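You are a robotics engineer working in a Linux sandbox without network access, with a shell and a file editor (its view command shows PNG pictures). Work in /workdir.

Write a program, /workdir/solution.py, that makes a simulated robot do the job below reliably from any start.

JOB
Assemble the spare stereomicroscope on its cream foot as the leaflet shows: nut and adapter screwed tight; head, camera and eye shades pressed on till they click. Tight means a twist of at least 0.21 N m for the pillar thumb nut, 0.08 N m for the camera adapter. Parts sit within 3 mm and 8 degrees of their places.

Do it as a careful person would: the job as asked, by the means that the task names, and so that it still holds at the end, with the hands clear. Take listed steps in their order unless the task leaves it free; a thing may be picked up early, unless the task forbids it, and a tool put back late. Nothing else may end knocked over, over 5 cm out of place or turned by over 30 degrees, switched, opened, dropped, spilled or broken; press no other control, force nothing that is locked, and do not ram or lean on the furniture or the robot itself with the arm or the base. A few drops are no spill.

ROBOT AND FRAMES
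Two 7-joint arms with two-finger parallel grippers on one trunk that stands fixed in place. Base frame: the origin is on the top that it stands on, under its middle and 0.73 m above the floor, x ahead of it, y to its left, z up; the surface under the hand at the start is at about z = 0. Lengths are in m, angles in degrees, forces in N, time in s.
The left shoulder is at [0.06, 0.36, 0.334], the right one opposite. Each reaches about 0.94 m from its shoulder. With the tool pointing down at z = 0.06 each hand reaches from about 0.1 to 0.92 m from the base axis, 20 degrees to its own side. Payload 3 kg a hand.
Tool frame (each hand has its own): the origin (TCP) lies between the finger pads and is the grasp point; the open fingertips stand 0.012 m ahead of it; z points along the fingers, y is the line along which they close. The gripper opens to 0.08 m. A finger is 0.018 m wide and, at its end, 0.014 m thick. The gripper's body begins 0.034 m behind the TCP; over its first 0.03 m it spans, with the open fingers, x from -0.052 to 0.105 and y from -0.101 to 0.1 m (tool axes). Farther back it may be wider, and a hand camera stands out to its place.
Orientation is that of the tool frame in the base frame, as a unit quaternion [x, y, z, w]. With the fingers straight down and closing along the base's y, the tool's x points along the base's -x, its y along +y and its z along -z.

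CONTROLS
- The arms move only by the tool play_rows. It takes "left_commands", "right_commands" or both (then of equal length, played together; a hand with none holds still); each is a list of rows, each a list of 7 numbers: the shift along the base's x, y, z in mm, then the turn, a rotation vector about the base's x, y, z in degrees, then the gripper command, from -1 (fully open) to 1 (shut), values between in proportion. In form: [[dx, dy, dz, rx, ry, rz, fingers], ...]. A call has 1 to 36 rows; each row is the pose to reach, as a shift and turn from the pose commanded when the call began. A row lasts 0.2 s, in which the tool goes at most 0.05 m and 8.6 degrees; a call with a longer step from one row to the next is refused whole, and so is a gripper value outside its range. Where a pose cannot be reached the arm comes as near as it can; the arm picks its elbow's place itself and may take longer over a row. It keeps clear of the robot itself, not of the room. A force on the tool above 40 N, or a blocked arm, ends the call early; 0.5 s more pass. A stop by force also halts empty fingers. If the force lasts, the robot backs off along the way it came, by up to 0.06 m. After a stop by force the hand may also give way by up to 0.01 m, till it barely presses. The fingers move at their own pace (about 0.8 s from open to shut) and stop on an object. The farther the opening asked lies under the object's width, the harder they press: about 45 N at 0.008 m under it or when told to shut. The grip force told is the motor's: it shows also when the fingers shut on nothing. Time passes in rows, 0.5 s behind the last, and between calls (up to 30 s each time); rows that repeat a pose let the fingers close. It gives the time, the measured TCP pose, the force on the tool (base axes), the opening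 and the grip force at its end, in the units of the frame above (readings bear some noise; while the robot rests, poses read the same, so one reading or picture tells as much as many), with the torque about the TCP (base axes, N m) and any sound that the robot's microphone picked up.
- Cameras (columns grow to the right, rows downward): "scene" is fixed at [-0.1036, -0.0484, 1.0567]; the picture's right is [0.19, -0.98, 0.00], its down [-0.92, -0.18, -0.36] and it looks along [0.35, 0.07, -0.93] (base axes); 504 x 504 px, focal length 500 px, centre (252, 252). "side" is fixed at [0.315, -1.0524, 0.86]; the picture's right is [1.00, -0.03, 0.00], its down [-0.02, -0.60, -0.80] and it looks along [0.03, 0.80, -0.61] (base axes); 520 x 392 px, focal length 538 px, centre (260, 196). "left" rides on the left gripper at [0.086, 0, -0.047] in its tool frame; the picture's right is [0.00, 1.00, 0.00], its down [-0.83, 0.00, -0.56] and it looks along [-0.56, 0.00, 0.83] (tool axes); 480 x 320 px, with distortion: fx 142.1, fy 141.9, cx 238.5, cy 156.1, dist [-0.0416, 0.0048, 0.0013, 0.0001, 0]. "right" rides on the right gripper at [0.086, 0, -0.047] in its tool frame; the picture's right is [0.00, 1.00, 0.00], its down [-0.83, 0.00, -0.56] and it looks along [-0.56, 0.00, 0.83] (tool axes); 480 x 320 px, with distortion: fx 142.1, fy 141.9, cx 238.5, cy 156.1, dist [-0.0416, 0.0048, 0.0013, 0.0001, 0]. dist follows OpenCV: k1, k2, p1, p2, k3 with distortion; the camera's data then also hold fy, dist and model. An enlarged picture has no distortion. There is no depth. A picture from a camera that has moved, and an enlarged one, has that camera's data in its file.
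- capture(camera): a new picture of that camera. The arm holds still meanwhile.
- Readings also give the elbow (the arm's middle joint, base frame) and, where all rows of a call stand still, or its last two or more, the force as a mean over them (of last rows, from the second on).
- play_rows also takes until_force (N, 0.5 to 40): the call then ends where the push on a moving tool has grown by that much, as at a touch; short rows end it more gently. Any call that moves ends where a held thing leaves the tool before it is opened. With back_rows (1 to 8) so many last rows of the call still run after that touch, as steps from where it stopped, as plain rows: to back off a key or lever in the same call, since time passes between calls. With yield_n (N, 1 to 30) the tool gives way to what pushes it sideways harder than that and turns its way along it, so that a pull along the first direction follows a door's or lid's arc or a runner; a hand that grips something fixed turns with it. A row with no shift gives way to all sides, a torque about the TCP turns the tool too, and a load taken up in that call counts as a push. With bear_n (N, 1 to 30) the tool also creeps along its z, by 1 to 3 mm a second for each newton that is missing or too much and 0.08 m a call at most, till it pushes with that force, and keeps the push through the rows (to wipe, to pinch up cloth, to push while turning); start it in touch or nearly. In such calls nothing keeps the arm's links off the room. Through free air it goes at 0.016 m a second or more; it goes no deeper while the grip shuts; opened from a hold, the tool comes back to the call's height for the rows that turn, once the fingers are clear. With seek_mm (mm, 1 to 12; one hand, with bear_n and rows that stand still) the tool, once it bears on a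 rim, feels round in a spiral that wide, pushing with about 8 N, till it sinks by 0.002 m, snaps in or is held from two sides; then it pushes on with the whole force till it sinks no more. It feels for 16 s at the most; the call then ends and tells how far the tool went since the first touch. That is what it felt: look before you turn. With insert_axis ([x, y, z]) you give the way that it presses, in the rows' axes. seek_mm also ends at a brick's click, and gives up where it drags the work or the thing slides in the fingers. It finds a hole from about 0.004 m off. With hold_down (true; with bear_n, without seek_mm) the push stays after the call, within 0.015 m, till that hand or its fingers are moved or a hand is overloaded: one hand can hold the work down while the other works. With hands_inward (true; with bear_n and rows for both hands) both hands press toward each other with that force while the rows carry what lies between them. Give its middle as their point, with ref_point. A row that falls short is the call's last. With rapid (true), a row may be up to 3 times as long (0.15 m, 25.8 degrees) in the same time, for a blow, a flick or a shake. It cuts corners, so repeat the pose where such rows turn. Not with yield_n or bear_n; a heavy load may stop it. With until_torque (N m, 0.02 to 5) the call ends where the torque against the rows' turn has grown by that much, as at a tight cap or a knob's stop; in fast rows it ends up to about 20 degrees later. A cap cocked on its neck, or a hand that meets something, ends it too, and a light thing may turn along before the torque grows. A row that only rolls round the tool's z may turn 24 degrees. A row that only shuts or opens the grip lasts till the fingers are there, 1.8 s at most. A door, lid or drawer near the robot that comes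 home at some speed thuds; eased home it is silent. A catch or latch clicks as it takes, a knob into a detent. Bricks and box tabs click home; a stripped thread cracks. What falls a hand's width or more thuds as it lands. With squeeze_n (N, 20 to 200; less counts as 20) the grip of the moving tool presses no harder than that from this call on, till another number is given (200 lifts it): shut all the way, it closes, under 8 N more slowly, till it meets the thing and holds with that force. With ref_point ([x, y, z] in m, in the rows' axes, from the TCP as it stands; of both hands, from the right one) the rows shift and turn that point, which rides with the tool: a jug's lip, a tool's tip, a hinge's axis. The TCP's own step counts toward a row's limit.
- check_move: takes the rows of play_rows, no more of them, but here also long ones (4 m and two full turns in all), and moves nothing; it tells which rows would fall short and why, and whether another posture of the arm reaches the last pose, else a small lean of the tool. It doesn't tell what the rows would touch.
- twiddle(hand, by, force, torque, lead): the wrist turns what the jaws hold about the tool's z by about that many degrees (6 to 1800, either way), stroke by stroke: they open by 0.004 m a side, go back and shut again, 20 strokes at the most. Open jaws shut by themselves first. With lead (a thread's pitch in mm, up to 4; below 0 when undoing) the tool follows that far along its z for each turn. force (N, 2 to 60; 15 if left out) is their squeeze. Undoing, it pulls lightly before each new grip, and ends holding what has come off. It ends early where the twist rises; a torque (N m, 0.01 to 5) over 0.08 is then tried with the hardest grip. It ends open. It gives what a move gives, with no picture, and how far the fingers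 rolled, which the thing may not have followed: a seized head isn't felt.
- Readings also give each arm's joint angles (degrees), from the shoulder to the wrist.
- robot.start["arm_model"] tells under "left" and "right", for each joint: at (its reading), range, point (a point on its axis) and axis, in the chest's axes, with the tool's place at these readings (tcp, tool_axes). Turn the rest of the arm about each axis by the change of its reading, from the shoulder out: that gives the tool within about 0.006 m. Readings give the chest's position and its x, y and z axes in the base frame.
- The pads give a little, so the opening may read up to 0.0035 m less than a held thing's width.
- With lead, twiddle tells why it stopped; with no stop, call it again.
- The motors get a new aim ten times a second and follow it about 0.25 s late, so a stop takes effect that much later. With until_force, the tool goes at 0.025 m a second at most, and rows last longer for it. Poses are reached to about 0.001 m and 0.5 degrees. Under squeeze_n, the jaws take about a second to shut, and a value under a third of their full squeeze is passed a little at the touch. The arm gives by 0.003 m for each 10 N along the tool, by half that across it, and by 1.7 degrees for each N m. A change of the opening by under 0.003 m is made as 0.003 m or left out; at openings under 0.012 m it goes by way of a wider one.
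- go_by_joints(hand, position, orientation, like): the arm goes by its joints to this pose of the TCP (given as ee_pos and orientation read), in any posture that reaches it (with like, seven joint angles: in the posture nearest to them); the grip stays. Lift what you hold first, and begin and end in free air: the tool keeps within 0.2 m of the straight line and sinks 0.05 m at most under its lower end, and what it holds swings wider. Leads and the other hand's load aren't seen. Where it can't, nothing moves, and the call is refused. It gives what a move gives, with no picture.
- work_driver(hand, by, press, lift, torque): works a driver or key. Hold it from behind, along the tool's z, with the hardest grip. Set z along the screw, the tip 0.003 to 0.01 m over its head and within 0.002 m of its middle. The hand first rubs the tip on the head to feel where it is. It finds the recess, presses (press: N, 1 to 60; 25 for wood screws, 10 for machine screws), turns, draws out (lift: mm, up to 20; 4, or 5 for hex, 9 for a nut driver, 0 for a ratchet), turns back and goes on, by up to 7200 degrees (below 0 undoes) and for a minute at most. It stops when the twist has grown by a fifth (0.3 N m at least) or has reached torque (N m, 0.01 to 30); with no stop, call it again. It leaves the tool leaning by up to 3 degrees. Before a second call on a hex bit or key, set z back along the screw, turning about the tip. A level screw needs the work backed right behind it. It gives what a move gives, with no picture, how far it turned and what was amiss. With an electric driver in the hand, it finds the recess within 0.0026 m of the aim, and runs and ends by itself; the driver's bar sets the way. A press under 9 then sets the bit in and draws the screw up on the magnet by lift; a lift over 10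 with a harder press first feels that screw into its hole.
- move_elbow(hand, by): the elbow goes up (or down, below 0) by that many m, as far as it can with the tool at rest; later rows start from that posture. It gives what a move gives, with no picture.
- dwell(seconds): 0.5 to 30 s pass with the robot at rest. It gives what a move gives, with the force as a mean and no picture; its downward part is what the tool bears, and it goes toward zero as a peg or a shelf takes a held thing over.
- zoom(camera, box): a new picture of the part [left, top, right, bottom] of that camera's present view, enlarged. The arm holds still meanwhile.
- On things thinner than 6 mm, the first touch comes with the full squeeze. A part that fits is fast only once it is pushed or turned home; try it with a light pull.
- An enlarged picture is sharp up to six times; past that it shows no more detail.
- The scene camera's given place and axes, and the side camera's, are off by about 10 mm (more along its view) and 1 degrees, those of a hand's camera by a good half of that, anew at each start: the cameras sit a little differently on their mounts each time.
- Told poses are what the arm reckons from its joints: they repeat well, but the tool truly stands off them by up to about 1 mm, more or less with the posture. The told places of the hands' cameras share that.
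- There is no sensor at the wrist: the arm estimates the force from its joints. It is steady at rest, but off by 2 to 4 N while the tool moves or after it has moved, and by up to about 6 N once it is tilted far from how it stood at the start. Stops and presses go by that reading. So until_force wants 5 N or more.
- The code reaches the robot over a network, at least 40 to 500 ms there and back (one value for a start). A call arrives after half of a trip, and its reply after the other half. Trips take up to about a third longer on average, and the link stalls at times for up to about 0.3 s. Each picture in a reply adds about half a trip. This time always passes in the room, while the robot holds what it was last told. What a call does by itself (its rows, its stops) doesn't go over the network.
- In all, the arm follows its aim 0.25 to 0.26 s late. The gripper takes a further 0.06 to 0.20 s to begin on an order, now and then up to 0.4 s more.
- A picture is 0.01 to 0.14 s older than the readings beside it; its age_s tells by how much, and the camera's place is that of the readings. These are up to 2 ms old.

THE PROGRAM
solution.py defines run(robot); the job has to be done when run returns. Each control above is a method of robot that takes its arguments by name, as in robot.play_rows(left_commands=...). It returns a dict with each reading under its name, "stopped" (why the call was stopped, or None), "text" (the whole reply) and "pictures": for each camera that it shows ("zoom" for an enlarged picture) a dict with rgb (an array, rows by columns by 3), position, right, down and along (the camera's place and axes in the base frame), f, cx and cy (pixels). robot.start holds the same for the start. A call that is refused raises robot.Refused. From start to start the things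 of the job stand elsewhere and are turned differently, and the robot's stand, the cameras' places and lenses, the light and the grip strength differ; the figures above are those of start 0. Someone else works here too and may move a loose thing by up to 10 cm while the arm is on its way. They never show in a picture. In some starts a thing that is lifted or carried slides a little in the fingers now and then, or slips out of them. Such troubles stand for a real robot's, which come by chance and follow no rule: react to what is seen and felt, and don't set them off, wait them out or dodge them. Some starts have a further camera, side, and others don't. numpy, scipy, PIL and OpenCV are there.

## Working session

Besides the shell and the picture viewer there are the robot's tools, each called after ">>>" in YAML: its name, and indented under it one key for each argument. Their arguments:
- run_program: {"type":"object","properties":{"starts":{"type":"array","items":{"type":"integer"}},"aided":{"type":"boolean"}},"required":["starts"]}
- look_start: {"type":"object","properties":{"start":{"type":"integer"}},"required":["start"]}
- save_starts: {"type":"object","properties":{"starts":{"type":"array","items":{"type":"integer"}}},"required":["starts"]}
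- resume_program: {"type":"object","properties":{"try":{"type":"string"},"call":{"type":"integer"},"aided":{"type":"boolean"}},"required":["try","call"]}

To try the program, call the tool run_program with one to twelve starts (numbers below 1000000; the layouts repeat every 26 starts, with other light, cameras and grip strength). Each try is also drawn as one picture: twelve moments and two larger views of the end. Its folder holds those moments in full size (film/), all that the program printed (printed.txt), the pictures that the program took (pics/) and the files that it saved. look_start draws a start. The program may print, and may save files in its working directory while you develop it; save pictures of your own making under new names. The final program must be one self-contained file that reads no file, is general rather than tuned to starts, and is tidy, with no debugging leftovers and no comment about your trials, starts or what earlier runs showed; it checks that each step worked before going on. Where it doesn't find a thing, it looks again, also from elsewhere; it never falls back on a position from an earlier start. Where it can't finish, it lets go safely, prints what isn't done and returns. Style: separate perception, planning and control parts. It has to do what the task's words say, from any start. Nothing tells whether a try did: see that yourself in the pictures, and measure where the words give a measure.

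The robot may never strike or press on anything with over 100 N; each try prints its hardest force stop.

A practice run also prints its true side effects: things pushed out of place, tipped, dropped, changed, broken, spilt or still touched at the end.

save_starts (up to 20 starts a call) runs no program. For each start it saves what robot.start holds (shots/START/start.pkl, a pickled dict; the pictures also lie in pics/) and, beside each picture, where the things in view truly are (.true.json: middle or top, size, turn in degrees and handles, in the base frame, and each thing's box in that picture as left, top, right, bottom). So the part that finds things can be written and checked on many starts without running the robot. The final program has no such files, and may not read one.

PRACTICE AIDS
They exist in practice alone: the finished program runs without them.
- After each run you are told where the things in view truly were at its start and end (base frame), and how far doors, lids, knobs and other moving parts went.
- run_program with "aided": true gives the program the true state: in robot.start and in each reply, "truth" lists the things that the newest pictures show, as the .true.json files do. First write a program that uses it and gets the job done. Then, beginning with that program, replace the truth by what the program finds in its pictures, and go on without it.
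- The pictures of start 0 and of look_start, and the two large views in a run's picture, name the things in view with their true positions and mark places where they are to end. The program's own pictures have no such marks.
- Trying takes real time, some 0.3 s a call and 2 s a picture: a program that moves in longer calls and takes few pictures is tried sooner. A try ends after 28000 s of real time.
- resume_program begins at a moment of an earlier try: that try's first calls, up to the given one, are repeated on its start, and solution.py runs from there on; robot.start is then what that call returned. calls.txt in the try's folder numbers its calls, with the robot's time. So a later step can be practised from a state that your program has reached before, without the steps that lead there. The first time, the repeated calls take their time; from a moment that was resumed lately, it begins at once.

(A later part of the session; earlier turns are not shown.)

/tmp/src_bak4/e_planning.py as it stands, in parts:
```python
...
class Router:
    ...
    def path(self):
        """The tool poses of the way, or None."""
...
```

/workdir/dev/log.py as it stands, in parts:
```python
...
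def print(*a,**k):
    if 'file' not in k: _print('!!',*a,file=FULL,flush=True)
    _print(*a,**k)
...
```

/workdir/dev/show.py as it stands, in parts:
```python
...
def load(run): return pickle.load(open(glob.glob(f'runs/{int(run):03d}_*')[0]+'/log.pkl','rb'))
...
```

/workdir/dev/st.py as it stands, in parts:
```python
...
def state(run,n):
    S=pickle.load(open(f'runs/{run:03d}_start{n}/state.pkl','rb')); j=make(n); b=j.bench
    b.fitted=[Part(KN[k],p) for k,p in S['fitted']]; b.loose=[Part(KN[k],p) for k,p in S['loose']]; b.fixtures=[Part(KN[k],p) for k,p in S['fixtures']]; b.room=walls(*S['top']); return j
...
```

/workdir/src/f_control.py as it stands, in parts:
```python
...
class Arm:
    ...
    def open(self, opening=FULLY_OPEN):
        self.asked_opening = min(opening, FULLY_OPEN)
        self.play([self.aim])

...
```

View /workdir/runs/042_start9/film.png

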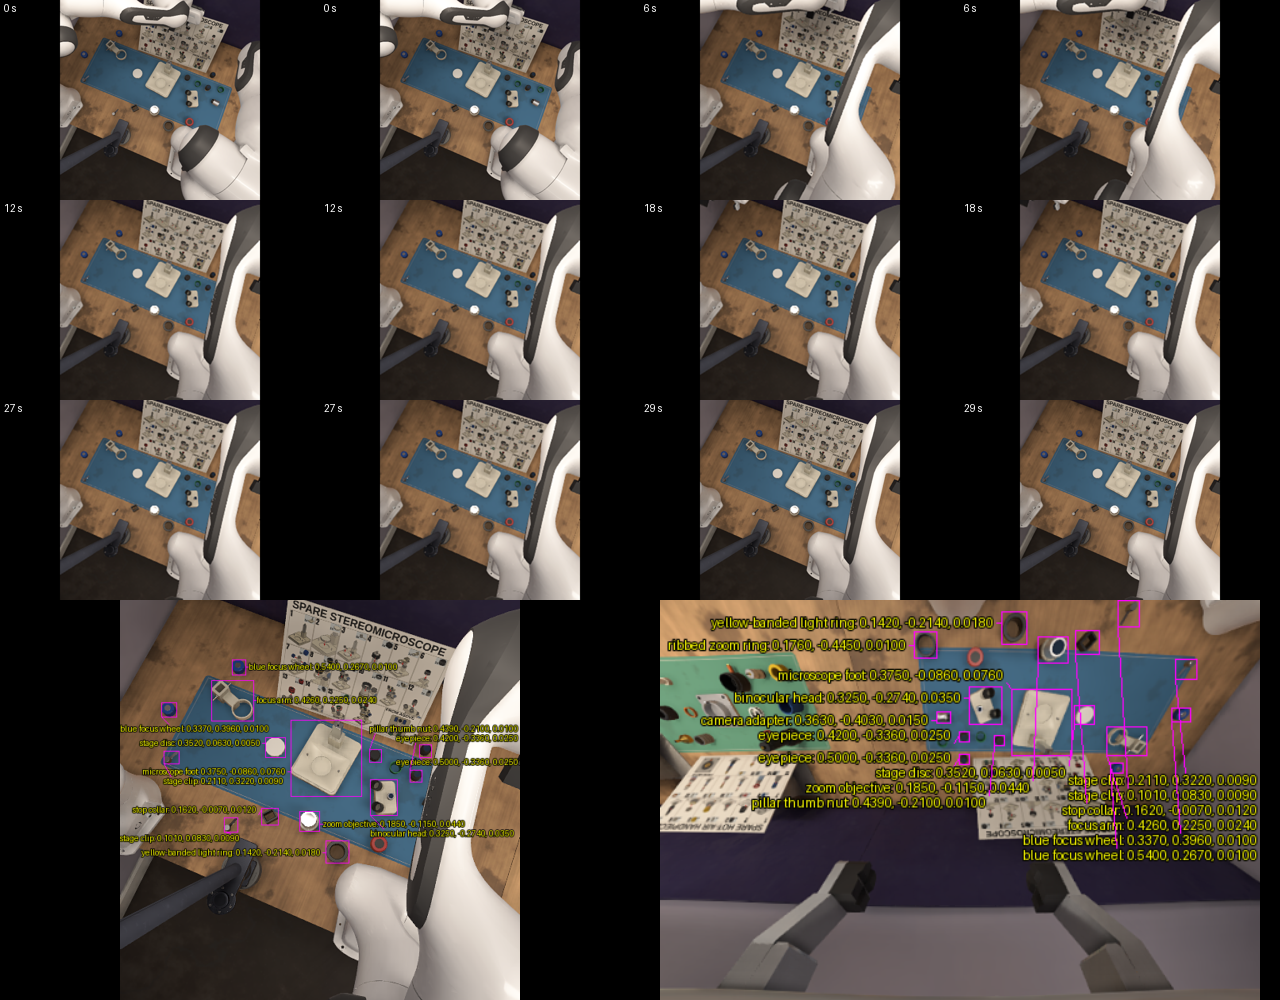

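```bash
cd /workdir; cut -c1-220 runs/042_start9/detail.txt | head -40; cut -c1-200 runs/042_start9/calls.txt | head -40; cat src/j_observer.py
```

```text
      # 28 play_rows stopped in row 11 (left hand): the arm was blocked (forearm on something outside); the commanded pose is now the measured one {'the left forearm leant on something, up to 48 N': '', 'hardest press of
!! Stopped: the left arm was held up: stopped in row 11 (left hand): the arm was blocked (forearm on something outside); the commanded pose is now the measured one. Not fitted: stage disc, stage clip, stage clip, stop co
      # 29 play_rows  {'hardest press of base, trunk or arm so far': '46 N'}
      # 30 go_by_joints  {'hardest press of base, trunk or arm so far': '46 N'}
!! calls 30 t 29.1 cpu 0
1 1.6 s play_rows
2 3.1 s play_rows
3 6.0 s play_rows
4 7.2 s go_by_joints
5 11.0 s play_rows
6 12.3 s go_by_joints
7 13.9 s play_rows
8 14.8 s go_by_joints
9 14.9 s zoom
10 14.9 s zoom
11 15.0 s zoom
12 15.1 s zoom
13 15.2 s zoom
14 15.2 s zoom
15 15.3 s zoom
16 15.4 s zoom
17 18.3 s play_rows
18 19.6 s go_by_joints
19 21.5 s play_rows
20 22.5 s go_by_joints
21 22.5 s zoom
22 22.6 s zoom
23 22.7 s zoom
24 22.8 s zoom
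25 22.8 s zoom
26 22.9 s zoom
27 23.0 s zoom
28 26.9 s play_rows
29 27.8 s play_rows
30 29.1 s go_by_joints

# ======================================================================================
# Perception: keeping the model of the bench up to date
# ======================================================================================

class Observer:
    """Measures single parts from close by."""

    def __init__(self, mover):
        self.mover, self.bench = mover, mover.bench
        self.cameras = {hand: HandCamera(arm) for hand, arm in mover.arms.items()}

    def look(self, hand, point, radius):
        """A view of the surroundings of a point. Where the hand holds something, that is measured too."""
        view, load = self.cameras[hand].look(point, radius), self.mover.loads[hand]
        if self.mover.steadying:
            arm = self.mover.arms[self.mover.steadying]
            view = view.behind(placed(hand_solids(arm.opening), arm.pose))
        if load:
            self.find_load(view, load, self.cameras[hand].tool_in(view))
            view = view.behind(load.part.solids)
        return view

    def find_load(self, view, load, tool):
        """A held part is where it was gripped, unless the view shows better that it slid between the pads."""
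        part = Part(load.part.kind, tool @ load.in_tool)
        steady = relocate([view], part, (0.5, 0.7, 0.5, 0.3, 0.7, 0.3), tool)
        slid = relocate([view], part, (3, 0.7, 3, 0.5, 6, 0.5), tool, 0.012, range(-24, 25, 6), ((0, 0, 1), (1, 0, 0)))
        load.part.pose = (slid if slid.support > steady.support + 0.05 else steady).pose
        load.in_tool = inverse(tool) @ load.part.pose

    def among_others(self, views, parts):
        """The views with every other part nearby as cover."""
        cover = [solid for other in self.bench.parts() for solid in other.solids
                 if other not in parts and np.linalg.norm(other.centre - parts[0].centre) < 0.16 + other.kind.radius]
        return [view.behind(cover) for view in views]

    def bears_out(self, view, part):
        return convincing(relocate([view], part, (0.7, 0.7, 0.7, 0.3, 0.3, 0.7)).support, view.colour_match(part))

    def find_loose(self, views, part, reach):
        """Finds a part on the table near where it was; raises Trouble if the newest view does not show it."""
        views = self.among_others(views, [part])
        swings = range(-12, 13, 4) if part.kind.period or abs(part.pose[2, 2]) < 0.9 else (0,)
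        part.pose = relocate(views, part, (4, 4, 0.4, 0.2, 0.2, 4), None, reach, swings).pose
        if not self.bears_out(views[-1], part):
            self.bench.forget(part)
            raise Surprise(f"the {part.kind.name} is not where it was")

    def examine(self, part, reach):
        """Goes round a part that has turned up in a new place, to tell how it rests. Forgets it if it is not there."""
        views, distance = [], 0.12 + 1.3 * part.kind.radius
        hands = [hand for hand in HANDS[::1 if part.centre[1] > 0 else -1] if not self.mover.loads[hand]]
        for hand in hands:
            for bearing in (-120, 0, 120) if len(views) < 2 else ():
                if self.mover.visit(hand, [self.cameras[hand].aimed(part.centre, distance + more, bearing + aside, *tilts)
                                           for more, tilts in ((0, (45, 12)), (0.06, (30, 0))) for aside in (0, -25, 25)]):
                    views.append(self.look(hand, part.centre, part.kind.radius + 0.025))
        if views:
            part.pose = identify(self.among_others(views, [part]), part.kind, part.centre[:2], reach)
            if part.pose is None:
                self.bench.forget(part)

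    def find_assembly(self, view):
        """The foot, with what sits firmly on it, is where it was, unless the view shows better that it was pushed."""
        self.bench.reseat()
        foot, firm = self.bench.foot, self.bench.fitted[:LEAFLET.index(HEAD_STEP) + 1]
        views, whole = self.among_others([view], firm), joined(firm, foot.pose)
        steady = relocate(views, whole, (1, 1, 0.3, 0.1, 0.1, 0.2), whole.pose)
        if steady.count < 60:
            return
        pushed = relocate(views, whole, (3, 3, 0.3, 0.1, 0.1, 2), whole.pose, 0.008, (-3, 0, 3))
        fit = pushed if pushed.support > steady.support + 0.08 else steady
        if fit.support < 0.2:
            raise Surprise("the microscope is not where it was")
        foot.pose = levelled(fit.pose)
        self.bench.reseat()

    def find_fitted(self, views, part, roughly):
        """Finds a fitted part within its play, and moves the parts fitted after it along."""
        play = 0.5 + 1.5 * self.bench.level(part.kind)
        swings = range(-24, 25, 4) if part.kind is HEAD and roughly else (0,)
        tilt = 1.0 if part.kind is EYEPIECE else 0.25
        doubt = (min(play, 2), min(play, 2), 0.5, tilt, tilt, 2 if part.kind.period else 0.01)
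        reach = play * MM if roughly and play > 2 else 0
        change = relocate(self.among_others(views, [part]), part, doubt, part.pose, reach, swings).pose @ inverse(part.pose)
        self.bench.move_from(part, change)
        if part.kind is HEAD:
            self.bench.head_turn = wrap(heading(part.pose) - heading(self.bench.foot.pose))

    def find_seat(self, views, step, roughly):
        """Finds the part that takes this step's part, by way of the head if that carries it."""
        if self.bench.level(step.parent) > self.bench.level(HEAD):
            self.find_fitted(views, self.bench.find(HEAD), roughly)
            roughly = False
        self.find_fitted(views, self.bench.parent(step), roughly)

    def head_offset(self):
        """Goes to look at the microscope with each hand. Returns the head's pose relative to its place over the foot."""
        foot, head, offsets = self.bench.foot, self.bench.find(HEAD), []
        for (hand, camera), side in zip(self.cameras.items(), (-90, 90)):
            if self.mover.visit(hand, [camera.aimed(head.centre, 0.22, side + aside, 22, 0) for aside in (0, -30, 30, -60, 60)]):
                view = self.look(hand, head.centre - 0.06 * UP, 0.13)
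                self.find_assembly(view)
                foot.pose = levelled(relocate(self.among_others([view], [foot]), foot, (2, 2, 0.2, 0.03, 0.03, 1), foot.pose).pose)
                self.bench.reseat()
                self.find_fitted([view], head, True)
                offsets.append(twist_between(self.bench.seat(HEAD_STEP), head.pose))
        if not offsets:
            raise Trouble("no hand can get a view of the head")
        return levelled(nudged(np.eye(4), np.mean(offsets, axis=0)))

    def find_on_seat(self, view, step):
        """Finds this step's part on its seat or on the way in; raises Trouble if the view does not show it there."""
        part = self.bench.perched = self.bench.perched or Part(step.kind, self.bench.seat(step))
        if step.kind is not HEAD:
            self.find_seat([view], step, True)
        seat = self.bench.seat(step)
        view, = self.among_others([view], [part])
        swings = range(-40, 41, 5) if step.kind in (CLIP, HEAD) else (0,)
        poses = [seat @ mm(z=height) @ turn(z=swing) for height in range(0, int(step.entry) + 4, 2) for swing in swings]
        part.pose = search(view, step.kind.solids, poses, 1.5 * MM, seat[:3, :2].T).pose
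        part.pose = relocate([view], part, (0.8, 0.8, 3, 1.5, 1.5, 3 if step.kind.period else 0.01), part.pose).pose
        if not self.bears_out(view, part):
            self.bench.perched = None
            raise Surprise(f"the {step.kind.name} is not to be seen on its seat")


# From where the table is scanned: the hand, its camera's place, the tool's lean and two corners of what it covers.
STATIONS = (("left", (0.34, 0.42, 0.55), -13, (0.0, 0.0), (0.85, 0.85)),
            ("left", (0.26, 0.14, 0.55), -16, (-0.08, -0.25), (0.7, 0.6)),
            ("right", (0.26, -0.12, 0.55), -16, (-0.08, -0.55), (0.7, 0.3)),
            ("right", (0.36, -0.36, 0.55), -13, (0.0, -0.62), (0.85, 0.1)))
OTHER_PLACES = ((0, 0, 0), (0.12, -0.05, 0), (-0.03, -0.1, 0.03))

# From where the foot is seen for calibration: bearing, slant, the tool's lean and distance.
FOOT_VIEWS = ((0, 25, 0, 0.28), (-70, 45, 5, 0.27), (-140, 25, 0, 0.28),
              (180, 40, 15, 0.25), (140, 25, 0, 0.22), (70, 45, 5, 0.27))


def walls(low, high):
    """The walls behind and left of the top. What lies right of the part that was seen is taken to be in use, and
    no arm is to reach round the back of the camera's pole."""
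    return [box((high[0], -2, 0), (2, 2, 2)), box((-1, high[1], 0), (2, 2, 2)), box((-1, -0.01, 0), (-0.15, 0.01, 2)),
            box((-0.15, -0.01, 0), (-0.05, 0.01, 0.5)),
            box((-1, -2, 0), (2, low[1], 0.3 if low[1] < -0.59 else 2))]


def unseen(height):
    return box((0.12, -1, 0), (1, 1, height))


class Surveyor:
    """Finds out what is on the bench, at first and whenever a part has gone astray."""

    def __init__(self, mover, observer):
        self.mover, self.bench, self.observer, self.cameras = mover, mover.bench, observer, observer.cameras
        self.top = None

    def scan(self, stations=STATIONS, offset=(0, 0, 0)):
        """Pairs of a hand and its sheet, one for each station that an empty hand can reach."""
        sheets = []
        for hand, eye, lean, low, high in stations:
            camera = self.cameras[hand]
            if not self.mover.loads[hand] and self.mover.visit(hand, [camera.aimed(np.add(eye, offset), 0, 0, 0, lean)]):
                links = [solid for arm in self.mover.arms.values() for solid in arm_solids(arm.kinematics, arm.posture)]
                sheets.append((hand, camera.scan(low, high, [link for link in links if link.at[2, 3] < eye[2] - 0.1])))
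        return sheets

    def overviews(self, sheets):
        return [self.cameras[hand].overview(sheet) for hand, sheet in sheets]

    def find_easel(self, views, spot, reach, turns):
        finder = Finder(views, [Part(STAND, np.eye(4))] + self.bench.fitted, self.top)
        merit, pose = finder.locate(EASEL, np.eye(4), spot, reach, turns)
        if merit > 0:
            self.bench.fixtures[1:] = [Part(EASEL, pose)]

    def find_foot(self, views):
        """The foot in the view that shows it best, or None. Before calibration the views do not agree."""
        found = [candidate for view in views for finder in [Finder([view], self.bench.fixtures, self.top)]
                 for spot, radius in finder.blobs() for candidate in finder.candidates([FOOT], spot, radius, False)
                 if finder.in_sight(candidate[1])]
        return max(found, key=lambda candidate: candidate[0], default=(0, None))[1]

    def follow_microscope(self, views, least):
        """Looks for the foot, with all that is on it, within a shove of where it was. Tells whether it has moved by
        more than `least`."""
        self.bench.reseat()
        foot = self.bench.foot
        whole, turns = joined(self.bench.fitted, foot.pose), heading(foot.pose) + np.arange(-42, 43, 7)
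        merit, pose = Finder(views, self.bench.fixtures, self.top).locate(whole.kind, np.eye(4), foot.pose[:2, 3], 0.12, turns)
        change = levelled(pose) @ inverse(foot.pose)
        moved = merit > 0.15 and max(gap(change @ corner, corner) for corner in (foot.pose @ mm(y=y) for y in (-80, 80))) > least
        if moved:
            self.bench.move_from(foot, change)
        return moved

    def sight_foot(self, hand, bearing, slant, lean, distance, roughly):
        """The view and the fit of the foot from one side; None if the hand cannot get there."""
        camera, foot = self.cameras[hand], self.bench.foot
        if not self.mover.visit(hand, [camera.aimed(foot.centre - 0.03 * UP, distance + more, bearing + aside, slant, lean)
                                       for more in (0, 0.05) for aside in (0, -20, 20)]):
            return None
        view = camera.look(foot.centre - 0.02 * UP, 0.12)
        depths, swings = (range(-18, 19, 9), range(-4, 5, 2)) if roughly else ((-6, 0, 6), (0,))
        poses = [along(foot.pose @ turn(z=swing), view.pose[:3, 2], depth * MM) for depth in depths for swing in swings]
        fit = refine([view], FOOT.solids, search(view, FOOT.solids, poses, 0.025).pose, (8, 8, 15, 2, 2, 2))
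        return view, refine([view], FOOT.solids, fit.pose, (8, 8, 15, 2, 2, 2))

    def calibrate(self, hand):
        """Calibrates a camera on the foot. Tells whether the foot stayed in one place meanwhile."""
        camera, sightings = self.cameras[hand], []
        for side in FOOT_VIEWS:
            view, fit = self.sight_foot(hand, *side, not sightings) or (None, None)
            if fit and fit.support > 0.3:
                sightings.append(camera.sighting(view, fit))
                if camera.calibrate(sightings, self.bench.foot) > 5 * MM:
                    camera.calibrate(sightings[-1:], self.bench.foot)
                    return False
            elif fit and self.follow_microscope(self.overviews(self.scan([STATIONS[1 + HANDS.index(hand)]])), 0.02):
                return False
        if len(sightings) < 3:
            raise Trouble(f"the {hand} camera did not see the foot from enough sides")
        return True

    def explore(self):
        """Finds the walls, the leaflet and the foot, calibrates the cameras on the foot, and finds the parts."""
        for arm in self.mover.arms.values():
            arm.move(shift(-0.04, 0, 0.14) @ arm.aim)
        reached = np.max([arm.pose[:2, 3] for arm in self.mover.arms.values()], axis=0) + (0.08, 0.13)
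        self.bench.room = [unseen(0.3)] + walls((0, -1), np.maximum(reached, (0.7, 0.57)))
        sheets, foot = [], None
        for offset in OTHER_PLACES:
            sheets += self.scan(offset=offset)
            views = self.overviews(sheets)
            self.top = bench_top(views)
            self.find_easel(views, (self.top[1, 0] - 0.21, 0.05), 0.3, np.arange(-24, 25, 6))
            foot = self.find_foot(views)
            if foot:
                break
        else:
            raise Trouble("the microscope's foot is not to be seen")
        self.bench.fitted, first_place = [foot], foot.pose
        self.bench.room = [unseen(0.14)] + walls(*self.top)
        for hand in reversed(HANDS):
            if not any(self.calibrate(hand) for _ in range(4)):
                raise Trouble("the microscope's foot does not stay in one place")
        views = self.overviews(self.scan() if gap(foot.pose, first_place) > 0.025 else sheets)
        self.top = bench_top(views)
        for easel in self.bench.fixtures[1:]:
            self.find_easel(views, easel.pose[:2, 3], 0.05, heading(easel.pose) + np.arange(-8, 9, 4))
        self.bench.room = walls(*self.top)
        self.bench.loose = Finder(views, self.bench.parts(), self.top).gather(self.missing())

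    def missing(self):
        """The kinds of the parts whose places are not known."""
        known = Counter(part.kind for part in self.bench.parts() + [load.part for load in self.mover.loads.values() if load])
        return list((Counter(step.kind for step in LEAFLET) - known).elements())

    def update(self, views):
        """Forgets the parts that the views show to be gone, and looks for all that are missing."""
        finder = Finder(views, self.bench.fixtures + self.bench.fitted, self.top)
        self.bench.loose = [part for part in self.bench.loose if not finder.in_sight(part) or finder.confirms(part)]
        finder.note(self.bench.loose)
        found = finder.gather(self.missing(), any_rest=True)
        self.bench.loose += found
        for part in found:
            self.observer.examine(part, 0.012)
        for kind in self.missing():
            for spot in finder.leftovers(kind)[:3]:
                if kind in self.missing():
                    self.bench.loose.append(Part(kind, shift(*spot) @ kind.usual_rest))
                    self.observer.examine(self.bench.loose[-1], 0.025)

    def review(self, kind):
        """Scans the table again, and then from other places, till there is a part of this kind to go on with."""
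        for offset in OTHER_PLACES:
            views = self.overviews(self.scan(offset=offset))
            if views:
                self.follow_microscope(views, 6 * MM)
                self.update(views)
            if kind not in self.missing() or any(part.kind is kind for part in self.bench.loose):
                return
        raise Trouble(f"the {kind.name} is not to be seen anywhere")
```

```bash
cd /workdir; cat dev/log.py | head -120; ls runs/042_start9/pics | head -30; ls shots | head -30; cat src/e_planning.py
```

```text
# ---- development logging ----
import pickle,time,sys,traceback
np.set_printoptions(suppress=True,linewidth=220,precision=2)
def tw(T): t=twist_between(np.eye(4),T); return np.append(t[:3]/MM,np.degrees(t[3:])).round(1)
LOG=[]; NC=[0]; FULL=open('detail.txt','w'); SHEETS=[]; JOB=[None]
def say(*a): print(*a,file=FULL,flush=True)
_print=print
def print(*a,**k):
    if 'file' not in k: _print('!!',*a,file=FULL,flush=True)
    _print(*a,**k)
_vi=View.__init__
def _init(s,picture,pose,cover=(),wood=None):
    _vi(s,picture,pose,cover,wood); s.id=len(LOG)
    LOG.append(dict(tag=f'{len(LOG)}',jpg=cv2.imencode('.png',picture['rgb'])[1],f=s.focal,cx=s.centre[0],cy=s.centre[1],pose=pose,items={},wood=wood,known=picture.get('known'),call=NC[0],fits=[]))
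View.__init__=_init
_rel=relocate
def relocate(views,part,doubt,frame=None,reach=0.0,swings=(0,),axes=((1,0,0),(0,1,0))):
    f=_rel(views,part,doubt,frame,reach,swings,axes); who=sys._getframe(1).f_code.co_name
    if who not in('sharpen','identify','judged','<listcomp>') and (who!='confirms' or f.support<.3):
        fr=shift(*part.centre) if frame is None else frame
        say(f'    v{views[-1].id}',who,part.kind.name,tw(inverse(fr)@f.pose@inverse(part.pose)@fr),round(f.support,2),'col %.2f'%views[-1].colour_match(part) if who=='bears_out' else '')
        e=LOG[views[-1].id]; e['fits'].append((who,part.kind.name,part.pose.copy(),f.pose.copy(),f.support,frame))
        if part.kind.name!='assembly': e['items'][part.kind.name]=f.pose
    return f
_call=Link.call
def call(s,name,**kw):
    NC[0]+=1
    try: r=_call(s,name,**kw)
    except Trouble as t: say('      #',NC[0],t); raise
    std=('stops so far','head pan, tilt','arm_model','stopped','text','t','pictures','truth','halt')
    ex={k:v for k,v in r.items() if k not in std and not any(k.endswith(e) for e in('ee_pos','orientation','wrist_force','wrist_torque','width','gripper_force','joint angles','elbow','chest position','chest axes',"tool's z of",'of its own','mean force','pressing with')) and not k.startswith('stopped in')}
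    st=r.get('stopped') or ''
    if 'changed by as much' in st: st=''
    if ex or st: say('      #',NC[0],name,st[:160],ex)
    return r
Link.call=call
def wrap_method(cls,name,before=None,after=None):
    orig=getattr(cls,name)
    def f(s,*a,**k):
        if before: before(s,*a,**k)
        r=orig(s,*a,**k)
        if after: after(s,r,*a,**k)
        return r
    setattr(cls,name,f)
CUR=[None]
def where(arm):
    j=JOB[0]; load=j.mover.loads[arm.hand]
    if load and CUR[0] and j.mover.exits[arm.hand] is not None: return tw(inverse(j.bench.seat(CUR[0])@load.place.turn)@arm.pose@load.in_tool)
    return ''
wrap_method(Arm,'feel',after=lambda s,r,pose,force,*a: say('    feel',NC[0],force,'HALT' if r['halt'] else 'free',where(s) if len(where(s)) else tw(inverse(pose)@s.pose),s.force))
wrap_method(Arm,'seek',after=lambda s,r,*a: say('    seek',NC[0],where(s),s.force))
wrap_method(Arm,'close',after=lambda s,r: say('    closed',NC[0],round(s.opening*1000,1),s.read('gripper_force')))
def start_step(s,step):
    CUR[0]=step; say('== step',LEAFLET.index(step),step.kind.name,'call',NC[0],'t',s.mover.link.reading['t'],'foot',tw(s.bench.foot.pose)[[0,1,5]],'head',round(s.bench.head_turn,1))
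wrap_method(Job,'do',before=start_step)
wrap_method(Handler,'pick',before=lambda s,T,part,step: say('  pick',T.hand,(part.centre*1000).round(),'up %.2f'%part.pose[2,2],'grip',tw(T.grip.tool@FINGERS_DOWN),'cost %.1f %.1f %.1f'%(T.cost,T.pick.cost,T.place.cost),T.pick.posture.round(),T.place.posture.round()))
wrap_method(Handler,'steady_head',before=lambda s,h,g,a,o: say('  steady',h,tw(g.tool@FINGERS_DOWN),round(a.cost,1),a.posture.round()))
wrap_method(Handler,'screw',before=lambda s,h,a,*r: say('  screw',h,round(a.cost,1),a.posture.round()))
wrap_method(Handler,'set_down',before=lambda s,h: say('  set down',h,tw(s.mover.loads[h].place.dock.pose)))
wrap_method(Observer,'find_on_seat',after=lambda s,r,view,step: say('  ON SEAT',step.kind.name,tw(inverse(s.bench.seat(step))@s.bench.perched.pose)))
wrap_method(HandCamera,'calibrate',after=lambda s,r,S,foot: len(S)>4 and say('  miss',len(S),round(r*1000,1)))
wrap_method(Surveyor,'follow_microscope',after=lambda s,r,*a: say('follow',r,tw(s.bench.foot.pose)))
wrap_method(Observer,'head_offset',after=lambda s,r: say('HEAD OFFSET',tw(r)))
wrap_method(Surveyor,'calibrate',after=lambda s,r,h: say('cal',h,r,tw(s.cameras[h].correction),tw(s.bench.foot.pose)))
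def loose(s,r,*a): say('loose',len(s.bench.loose),[(p.kind.name,*(p.centre[:2]*1000).round().astype(int).tolist()) for p in s.bench.loose if not a or p.pose[2,2]<.9],'missing',[k.name for k in s.missing()],'top',s.top.ravel(),'easel',[tw(p.pose)[[0,1,5]] for p in s.bench.fixtures[1:]])
wrap_method(Surveyor,'explore',after=loose); wrap_method(Surveyor,'update',after=loose)
wrap_method(HandCamera,'zoom',before=lambda s,b: np.linalg.norm(s.arm.force)>9 and say('  FORCE',s.arm.hand,s.arm.force,s.arm.posture.round()))
wrap_method(Mover,'route',after=lambda s,r,h,q: (not r or np.abs(s.arms[h].posture-q).max()>6) and say('  ROUTE',h,r,s.arms[h].posture.round(),q.round()))
_id=identify; EXAMS=[]
def identify(views,kind,spot,reach):
    p=_id(views,kind,spot,reach); say('  EXAM',kind.name,[v.id for v in views],*(['NONE',spot] if p is None else ['up',p[2,:3].round(2),(transform(p,kind.centre)*1000).round()]))
    for v in views if p is not None else (): LOG[v.id]['items'][kind.name]=p
    EXAMS.append(dict(kind=kind.name,ids=[v.id for v in views],covers=[[(s.paint,s.profile/MM,s.core/MM,s.at) for s in v.cover] for v in views],spot=spot,pose=p)); pickle.dump(EXAMS,open('exams.pkl','wb'))
    return p
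def run(robot):
    j=JOB[0]=Job(robot); t=time.process_time()
    try: j.run()
    except Exception: print(traceback.format_exc()[-1500:])
    finally:
        pickle.dump(LOG,open('log.pkl','wb')); b=j.bench
        pickle.dump(dict(fitted=[(p.kind.name,p.pose) for p in b.fitted],loose=[(p.kind.name,p.pose) for p in b.loose],fixtures=[(p.kind.name,p.pose) for p in b.fixtures],top=j.surveyor.top,cor={h:c.correction for h,c in j.observer.cameras.items()}),open('state.pkl','wb'))
        print('calls',NC[0],'t',j.mover.link.reading['t'],'cpu',round(time.process_time()-t))
000_left.json
000_left.png
000_right.json
000_right.png
000_scene.json
000_scene.png
000_side.json
000_side.png
011_zoom.json
011_zoom.png
012_zoom.json
012_zoom.png
013_zoom.json
013_zoom.png
014_zoom.json
014_zoom.png
015_zoom.json
015_zoom.png
016_zoom.json
016_zoom.png
017_zoom.json
017_zoom.png
018_zoom.json
018_zoom.png
024_zoom.json
024_zoom.png
025_zoom.json
025_zoom.png
026_zoom.json
026_zoom.png
0
1
10
11
12
2
3
4
5
6
7
8
9
# ======================================================================================
# Planning: clearances, postures and routes
# ======================================================================================

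@dataclass
class Block:
    """An obstacle: a rectangle of half sides `core`, grown by `radius`, +-`half` high in its pose."""
    pose: np.ndarray
    core: tuple
    radius: float
    half: float


def post(x, y, radius, bottom, top):
    return Block(shift(x, y, (bottom + top) / 2), (0, 0), radius, (top - bottom) / 2)


def block_round(solid):
    return Block(solid.at @ shift(z=(solid.top + solid.bottom) / 2), solid.core, solid.radius, (solid.top - solid.bottom) / 2)


def box(low, high, frame=np.eye(4)):
    half = np.subtract(high, low) / 2
    return Block(frame @ shift(*np.add(low, half)), half[:2], 0.0, half[2])


class Obstacles:
    FAR = 0.06

    def __init__(self, blocks):
        self.inverses = np.array([inverse(b.pose) for b in blocks])
        self.centres = np.array([b.pose[:3, 3] for b in blocks])
        self.sizes = np.array([[*b.core, b.radius, b.half] for b in blocks])
        self.bounds = np.hypot(np.hypot(*self.sizes.T[:2]) + self.sizes[:, 2], self.sizes[:, 3])

    def clearance(self, centres, radii):
        """The least gap, up to FAR, between the blocks and each set of balls (last axes: ball, xyz)."""
        points = centres.reshape(-1, 3)
        radii = np.broadcast_to(radii, centres.shape[:-1]).ravel()
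        squares = (points ** 2).sum(1)[:, None] - 2 * points @ self.centres.T + (self.centres ** 2).sum(1)
        ball, block = np.nonzero(squares < (self.bounds + radii.max() + self.FAR) ** 2)
        local = np.abs(np.einsum("nij,nj->ni", self.inverses[block, :3, :3], points[ball])
                       + self.inverses[block, :3, 3])
        sizes = self.sizes[block]
        outside = local[:, :2] - sizes[:, :2]
        across = np.hypot(*np.maximum(outside, 0).T) + np.minimum(outside.max(1), 0) - sizes[:, 2]
        along = local[:, 2] - sizes[:, 3]
        gaps = (np.hypot(np.maximum(across, 0), np.maximum(along, 0))
                + np.minimum(np.maximum(across, along), 0) - radii[ball])
        least = np.full(len(points), self.FAR)
        np.minimum.at(least, ball, gaps)
        return least.reshape(centres.shape[:-1]).min(axis=-1)


# The room round the arms' bases that the robot keeps its grippers' bodies out of, and the axes that its TCPs stay off.
BERTHS = Obstacles([replace(block_round(solid), radius=solid.radius + 0.024) for solid in ARM_BASES])
SHOULDERS = Obstacles([box((0.03, y, 0.11), (0.06, y, 0.33)) for y in (-0.36, 0.36)])

# Balls that cover the right arm's links (the left arm is its mirror image): link, centre in its frame, radius.
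LINK_BALLS = np.array([
    (0, 0, 0, -0.14, 0.06), (0, 0, 0, -0.07, 0.065), (0, 0, 0.075, 0, 0.062), (0, 0, -0.075, 0, 0.062),
    (1, 0, -0.07, 0, 0.068), (1, 0, -0.13, 0, 0.06), (1, 0, -0.19, 0, 0.058),
    (2, 0, 0, -0.07, 0.06), (2, 0.04, 0, -0.03, 0.065), (3, 0, 0, 0.058, 0.062), (3, 0, 0, -0.058, 0.062),
    (3, -0.05, 0.035, 0, 0.064), (3, -0.0825, 0.08, 0, 0.06), (3, -0.0825, 0.14, 0, 0.06),
    (4, 0, 0.015, -0.19, 0.06), (4, 0, 0.06, -0.14, 0.045), (4, 0, 0.08, -0.08, 0.045), (4, 0, 0.075, 0, 0.06),
    (5, 0, 0, 0, 0.06), (5, 0.045, 0, 0, 0.058), (5, 0.088, 0.045, 0, 0.052), (5, 0.088, -0.02, 0, 0.052),
    (6, 0, 0, 0.075, 0.055)])
LINK_OF_BALL, LINK_RADII = LINK_BALLS[:, 0].astype(int), LINK_BALLS[:, 4]

# Balls that cover the gripper's body and its camera: centre in the tool frame, radius.
HAND_BALLS = np.array(
    [(x, y, -0.052, 0.018) for x in (-0.008, 0.008) for y in np.linspace(-0.086, 0.086, 13)]
    + [(0, y, -0.09, 0.036) for y in np.linspace(-0.07, 0.07, 5)]
    + [(-0.038, y, z, 0.018) for y in (-0.015, 0.015) for z in (-0.055, -0.08)]
    + [(0.089, 0, -0.057, 0.023), (0.058, 0, -0.08, 0.016), (0, 0, -0.125, 0.046)])


@cache
def hand_balls(opening):
    """The balls of the gripper with its fingers at this opening."""
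    finger = np.array([(x, y, z, 0.004) for x in (-0.0055, 0.0055) for y in (0.004, 0.0105) for z in (0.008, -0.003)]
                      + [(x, 0.001, 0.011, 0.001) for x in (-0.008, 0.008)]
                      + [(0, 0.016, -0.014, 0.009), (0, 0.023, -0.026, 0.01)])
    finger[:, 1] += opening / 2
    return np.vstack([HAND_BALLS, finger, finger * (1, -1, 1, 1)])


def link_centres(frames, side):
    local = LINK_BALLS[:, 1:4].copy()
    local[LINK_OF_BALL == 4, 1] *= side
    links = np.take(frames, LINK_OF_BALL, axis=-3)
    return np.einsum("...bij,bj->...bi", links[..., :3, :3], local) + links[..., :3, 3]


def arm_solids(kinematics, posture):
    """Solids round an arm's links."""
    centres = link_centres(kinematics.frames(posture), kinematics.side)
    return [rod("robot", radius / MM, -radius / MM, radius / MM, at=shift(*centre))
            for centre, radius in zip(centres, LINK_RADII)]


def carried(tools, balls):
    """The centres of balls that ride with the tool, for any array of tool poses."""
    return balls[:, :3] @ np.swapaxes(tools[..., :3, :3], -1, -2) + tools[..., None, :3, 3]


def fine_path(poses, step=0.025, swing=10.0):
    path = [poses[0]]
    for start, end in zip(poses, poses[1:]):
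        count = int(max(gap(start, end) / step, np.linalg.norm(rotation_between(start, end)) / swing)) + 1
        path += [blend(start, end, (index + 1) / count) for index in range(count)]
    return path


def thinned(poses, step=0.035, swing=7.0):
    """Keeps of a dense path, without its first pose, as few poses as the length of a row allows."""
    kept = [poses[0]]
    for pose, following in zip(poses[1:], poses[2:]):
        if gap(kept[-1], following) > step or np.linalg.norm(rotation_between(kept[-1], following)) > swing:
            kept.append(pose)
    return kept[1:] + [poses[-1]]


def shortfall(value, comfortable):
    """0 where a margin is comfortable, rising to 1 where none is left."""
    return np.clip(1 - value / comfortable, 0, 1) ** 2


PARKED = np.array([0.0, -45.0, 0.0, 120.0, 0.0, 105.0, 0.0])
RAISED = np.array([0.0, -15.0, 0.0, 120.0, 0.0, 75.0, 0.0])


def raised(posture, share):
    """A posture that keeps the arm's and the hand's headings but is partly lifted into free air."""
    high = RAISED.copy()
    high[0], high[6] = posture[0] + posture[2], posture[6]
    return posture + share * (high - posture)


class Planner:
    """Plans for one arm among obstacles that stand still. It foresees the postures that rows lead to."""

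    def __init__(self, kinematics, blocks):
        self.kinematics = kinematics
        self.obstacles = Obstacles(blocks)

    def arm_clearance(self, postures):
        """The least gap of the links to the room, and of the wrist and hand to the arm itself."""
        frames = self.kinematics.frames(postures)
        centres = link_centres(frames, self.kinematics.side)
        moving, outer, inner = LINK_OF_BALL > 1, LINK_OF_BALL > 4, LINK_OF_BALL < 2
        room = self.obstacles.clearance(centres[:, moving], LINK_RADII[moving])
        table = (centres[:, moving, 2] - LINK_RADII[moving]).min(axis=1)
        far = np.concatenate([centres[:, outer], carried(frames[:, -1], HAND_BALLS)], axis=1)
        apart = np.linalg.norm(far[:, :, None] - centres[:, None, inner], axis=-1)
        itself = apart - np.append(LINK_RADII[outer], HAND_BALLS[:, 3])[:, None] - LINK_RADII[inner]
        return np.minimum(np.minimum(room, table), itself.min(axis=(1, 2)) - 0.015)

    def hand_clearance(self, tools, balls):
        """The least gap of the gripper to the obstacles; below 0 too where it would meet the table."""
        tools = np.asarray(tools)
        centres = carried(tools, balls)
        table = (centres[..., 2] - balls[:, 3]).min(axis=-1) - MM
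        room, bulky = self.obstacles.clearance(centres, balls[:, 3]), balls[:, 3] > 0.015
        if bulky.any():
            radii = balls[bulky, 3] + 7 * MM * (balls[bulky, 0] < 0.05)
            room = np.min([room, BERTHS.clearance(centres[..., bulky, :], radii),
                           SHOULDERS.clearance(tools[..., None, :3, 3], 0.135)], axis=0)
        return np.where(table < 0, table, room)

    def foresee(self, postures, path):
        """The run of postures along a path of tool poses from each posture, and how far the joints can follow it."""
        runs, counts = np.repeat(postures[:, None], len(path), axis=1), np.zeros(len(postures), int)
        for index, pose in enumerate(path):
            moved, reached = self.kinematics.track(postures, pose)
            counts += ((counts == index) & reached & (np.abs(moved - postures).max(axis=1) < 25)
                       & (self.kinematics.slack(moved) > 1))
            if counts.max() <= index:
                break
            postures = runs[:, index] = np.where(counts[:, None] > index, moved, postures)
        return runs, counts

    def strain(self, runs):
        """How awkward each run of postures is: near a joint's end, an obstacle or full stretch. Infinite if unsafe."""
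        slack = self.kinematics.slack(runs).min(axis=1)
        room = self.arm_clearance(runs.reshape(-1, 7)).reshape(len(runs), -1).min(axis=1)
        strain = 4 * shortfall(slack, 16) + 5 * shortfall(room, 0.05) + 3 * shortfall(runs[..., 3].min(axis=1) - 25, 40)
        return np.where((slack > 2.5) & (room > 0.005), strain, np.inf)

    def best_run(self, path):
        """The cost of the least awkward run of postures along a path of tool poses, and that run."""
        postures = self.kinematics.postures(path[0], 2.0)
        postures = postures[self.kinematics.slack(postures) > 2.5]
        if not len(postures):
            return np.inf, None
        elbows = self.kinematics.frames(postures)[:, 3, 2, 3]
        oddness = 20 * (elbows.max() - elbows) + ((postures[:, 2::2] / (70, 130, 200)) ** 2).sum(axis=1)
        chosen = []
        for index in np.argsort(oddness)[:np.count_nonzero(oddness < 8)]:
            if len(chosen) < 10 and (np.abs(postures[chosen] - postures[index]).max(axis=1) > 15).all():
                chosen.append(index)
        if not chosen:
            return np.inf, None
        runs, counts = self.foresee(postures[chosen], path)
        costs = np.where(counts == len(path), self.strain(runs) + oddness[chosen], np.inf)
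        return float(costs.min()), runs[costs.argmin()]


def leg(start, end):
    """The postures on the straight way from one posture to another, without the first."""
    return np.linspace(start, end, int(np.abs(end - start).max() / 2.5) + 2)[1:]


class Router:
    """Finds a way through free air from one posture to the pose of another. Gaps may be small only near its ends."""
    MARGIN, DRIFT = 0.025, 20.0
    random = np.random.default_rng(0)

    def __init__(self, planner, start, goal, balls):
        self.planner, self.kinematics, self.balls = planner, planner.kinematics, balls
        self.ends = np.array([start, goal])
        tools = self.kinematics.tool(self.ends)
        self.marks = carried(tools, balls[::8])
        self.hand_gaps, self.arm_gaps = self.hand_gap(tools) - 0.002, planner.arm_clearance(self.ends) - 0.01

    def hand_gap(self, tools):
        table = (carried(tools, self.balls)[..., 2] - self.balls[:, 3]).min(axis=-1)
        return np.minimum(self.planner.hand_clearance(tools, self.balls), table)

    def free(self, postures, leeway=0.0):
        tools = self.kinematics.tool(postures)
        away = np.abs(carried(tools, self.balls[::8])[:, None] - self.marks).max(axis=(2, 3))
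        hand, arm = (np.minimum((gaps + 0.1 * away).min(axis=1), self.MARGIN) for gaps in (self.hand_gaps, self.arm_gaps))
        return (self.hand_gap(tools) > hand - leeway / 4) & (self.planner.arm_clearance(postures) > arm - leeway * (arm > 0.02))

    def sample(self):
        posture = raised(self.ends[0] + self.random.random() * (self.ends[1] - self.ends[0]), self.random.random())
        posture += self.random.normal(0, 1, 7) * (20, 18, 3, 18, 15, 22, 40)
        return np.clip(posture, self.kinematics.low + 8, self.kinematics.high - 8)

    def grow(self, tree, target):
        """Lengthens the nearest branch of a tree toward a posture. Tells whether it got there."""
        branch = min(tree, key=lambda branch: (np.abs(branch[-1] - target) * (3, 3, 3, 3, 1, 2, 1)).sum())
        postures = leg(branch[-1], target)
        count = np.append(self.free(postures), False).argmin()
        tree += [branch + [postures[index]] for index in range((count - 1) % 8, count, 8)]
        return count == len(postures)

    def seedling(self, posture):
        """A tree whose branches lead straight away from a posture: up, ahead, and back along the fingers."""
        tool, tree = self.kinematics.tool(posture), [[posture]]
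        for way in (UP, unit(UP + (1, 0, 0)), np.array([1, 0, 0]), -tool[:3, 2]):
            path = [along(tool, way, length) for length in np.arange(0.02, 0.25, 0.02)]
            (run,), (count,) = self.planner.foresee(posture[None], path)
            count = min(count, np.append(self.free(run), False).argmin())
            tree += [[posture, *run[:end]] for end in range(count, 0, -4)]
        return tree

    def explore(self):
        """Corner postures of a free way, found by growing a tree from each end; None if the trees do not meet."""
        trees = [self.seedling(posture) for posture in self.ends]
        for attempt in range(250):
            one, other = trees[attempt % 2], trees[1 - attempt % 2]
            self.grow(one, self.sample())
            if self.grow(other, one[-1][-1]):
                return trees[0][-1] + trees[1][-1][::-1]
        return None

    def shortened(self, corners):
        kept = [0]
        while kept[-1] < len(corners) - 1:
            kept.append(next((index for index in range(len(corners) - 1, kept[-1] + 1, -1)
                              if self.free(leg(corners[kept[-1]], corners[index])).all()), kept[-1] + 1))
        return [corners[index] for index in kept]

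    def candidates(self):
        start, goal = self.ends
        for first, last in ((0, 0), (0.3, 0.3), (0, 0.5), (0.5, 0), (0.6, 0.6), (1, 1)):
            yield [start, raised(start, first), raised(goal, last), goal]
        for corners in filter(None, (self.explore() for _ in range(5))):
            yield self.shortened(corners)

    def stages(self, postures):
        """Cuts a way where rows would let the elbow drift off it. Each stage is its tool poses and its last posture."""
        stages = []
        while len(postures) > 1 and len(stages) < 12:
            tools = self.kinematics.tool(postures)
            (foreseen,), (count,) = self.planner.foresee(postures[:1], tools[1:])
            if not count:
                return None
            foreseen = foreseen[:count]
            close = np.abs(foreseen - postures[1:count + 1]).max(axis=1) < self.DRIFT
            count = max(np.append(close & self.free(foreseen, 0.008), False).argmin(), 1)
            stages.append((thinned(tools[:count + 1]), postures[count]))
            postures = postures[count:]
        return stages if len(postures) == 1 else None

    def way(self):
        """The stages of a free way, or None."""
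        for corners in self.candidates():
            postures = np.vstack([corners[0], *map(leg, corners, corners[1:])])
            stages = self.free(postures).all() and self.stages(postures)
            if stages:
                return stages
        return None
```

```bash
cd /workdir; python3 - <<'E'
import cv2,json,numpy as np,os
ims=[]
for s in (9,10):
    d=f'runs/042_start{s}/pics'
    row=[]
    for c in ('scene','side','left'):
        p=f'{d}/000_{c}.png'
        if os.path.exists(p):
            im=cv2.imread(p); j=json.load(open(p[:-4]+'.json')); print(s,c,np.round(j['position'],3),np.round(j['along'],2))
            row.append(cv2.resize(im,(int(im.shape[1]*450/im.shape[0]),450)))
    r=np.hstack(row); ims.append(np.pad(r,((0,0),(0,1750-r.shape[1]),(0,0))))
cv2.imwrite('m.png',np.vstack(ims))
E
cat runs/042_start10/detail.txt | cut -c1-400; cat runs/042_start9/detail.txt | cut -c1-400 | head -1; python3 - <<'E'
import pickle
for s in (9,10):
    st=pickle.load(open(f'/workdir/runs/042_start{s}/state.pkl','rb')); print(st['top'])
E
for s in 0 1 2 3 4 5 6 7 8 9 10 11 12; do python3 -c "
import json,os,numpy as np
for c in ('scene','side'):
    p='/workdir/shots/$s/pics/000_'+c+'.json'
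    if os.path.exists(p): print($s,c,np.round(json.load(open(p))['position'],2),end='  ')
print()"; done
```

```text
9 scene [ 0.047 -0.198  1.101] [ 0.19  0.08 -0.98]
9 side [ 0.192 -0.736  0.822] [ 0.03  0.58 -0.81]
9 left [ 0.51  -0.067  0.309] [ 0.56  0.   -0.83]
10 scene [ 0.079 -0.017  1.042] [ 0.22  0.   -0.98]
10 side [ 0.367 -0.716  0.757] [-0.04  0.69 -0.72]
10 left [0.563 0.215 0.38 ] [ 0.56 -0.   -0.83]
      # 25 play_rows stopped in row 11 (left hand): the arm was blocked; the commanded pose is now the measured one {'the left forearm leant on something, up to 23 N': ''}
!! Stopped: the left arm was held up: stopped in row 11 (left hand): the arm was blocked; the commanded pose is now the measured one. Not fitted: stage disc, stage clip, stage clip, stop collar, focus arm, pillar thumb nut, focus wheel, focus wheel, light ring, zoom objective, zoom ring, binocular head, camera adapter, camera, eyepiece, eyepiece, eye shade, eye shade.
      # 26 play_rows stopped in row 1 (left hand): the arm was blocked (forearm on something outside); the commanded pose is now the measured one {'the left forearm leant on something, up to 46 N': '', 'hardest press of base, trunk or arm so far': '46 N'}
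!! calls 26 t 27.5 cpu 0
      # 28 play_rows stopped in row 11 (left hand): the arm was blocked (forearm on something outside); the commanded pose is now the measured one {'the left forearm leant on something, up to 48 N': '', 'hardest press of base, trunk or arm so far': '46 N'}
None
None
0 scene [-0.1  -0.05  1.06]  0 side [ 0.32 -1.05  0.86]  
1 scene [-0.09 -0.01  0.88]  1 side [ 0.42 -0.83  0.64]  
2 scene [0.07 0.07 1.05]  2 side [ 0.29 -0.65  0.62]  
3 scene [0.03 0.06 1.19]  3 side [ 0.43 -1.    1.07]  
4 scene [ 0.02 -0.03  1.12]  4 side [ 0.55 -1.14  0.83]  
5 scene [-0.05 -0.    1.04]  5 side [ 0.47 -0.72  0.68]  
6 scene [-0.   -0.02  1.1 ]  6 side [ 0.24 -0.72  0.82]  
7 scene [0.31 0.02 1.14]  7 side [-0.44 -0.43  0.54]  
8 scene [-0.01 -0.12  1.03]  8 side [ 0.36 -0.64  0.75]  
9 scene [ 0.05 -0.2   1.1 ]  9 side [ 0.19 -0.74  0.82]  
10 scene [ 0.08 -0.02  1.04]  10 side [ 0.37 -0.72  0.76]  
11 scene [-0.08  0.13  1.1 ]  11 side [0.57 0.4  0.99]  
12 scene [-0.    0.12  1.15]  12 side [ 0.35 -0.64  0.78]  
```

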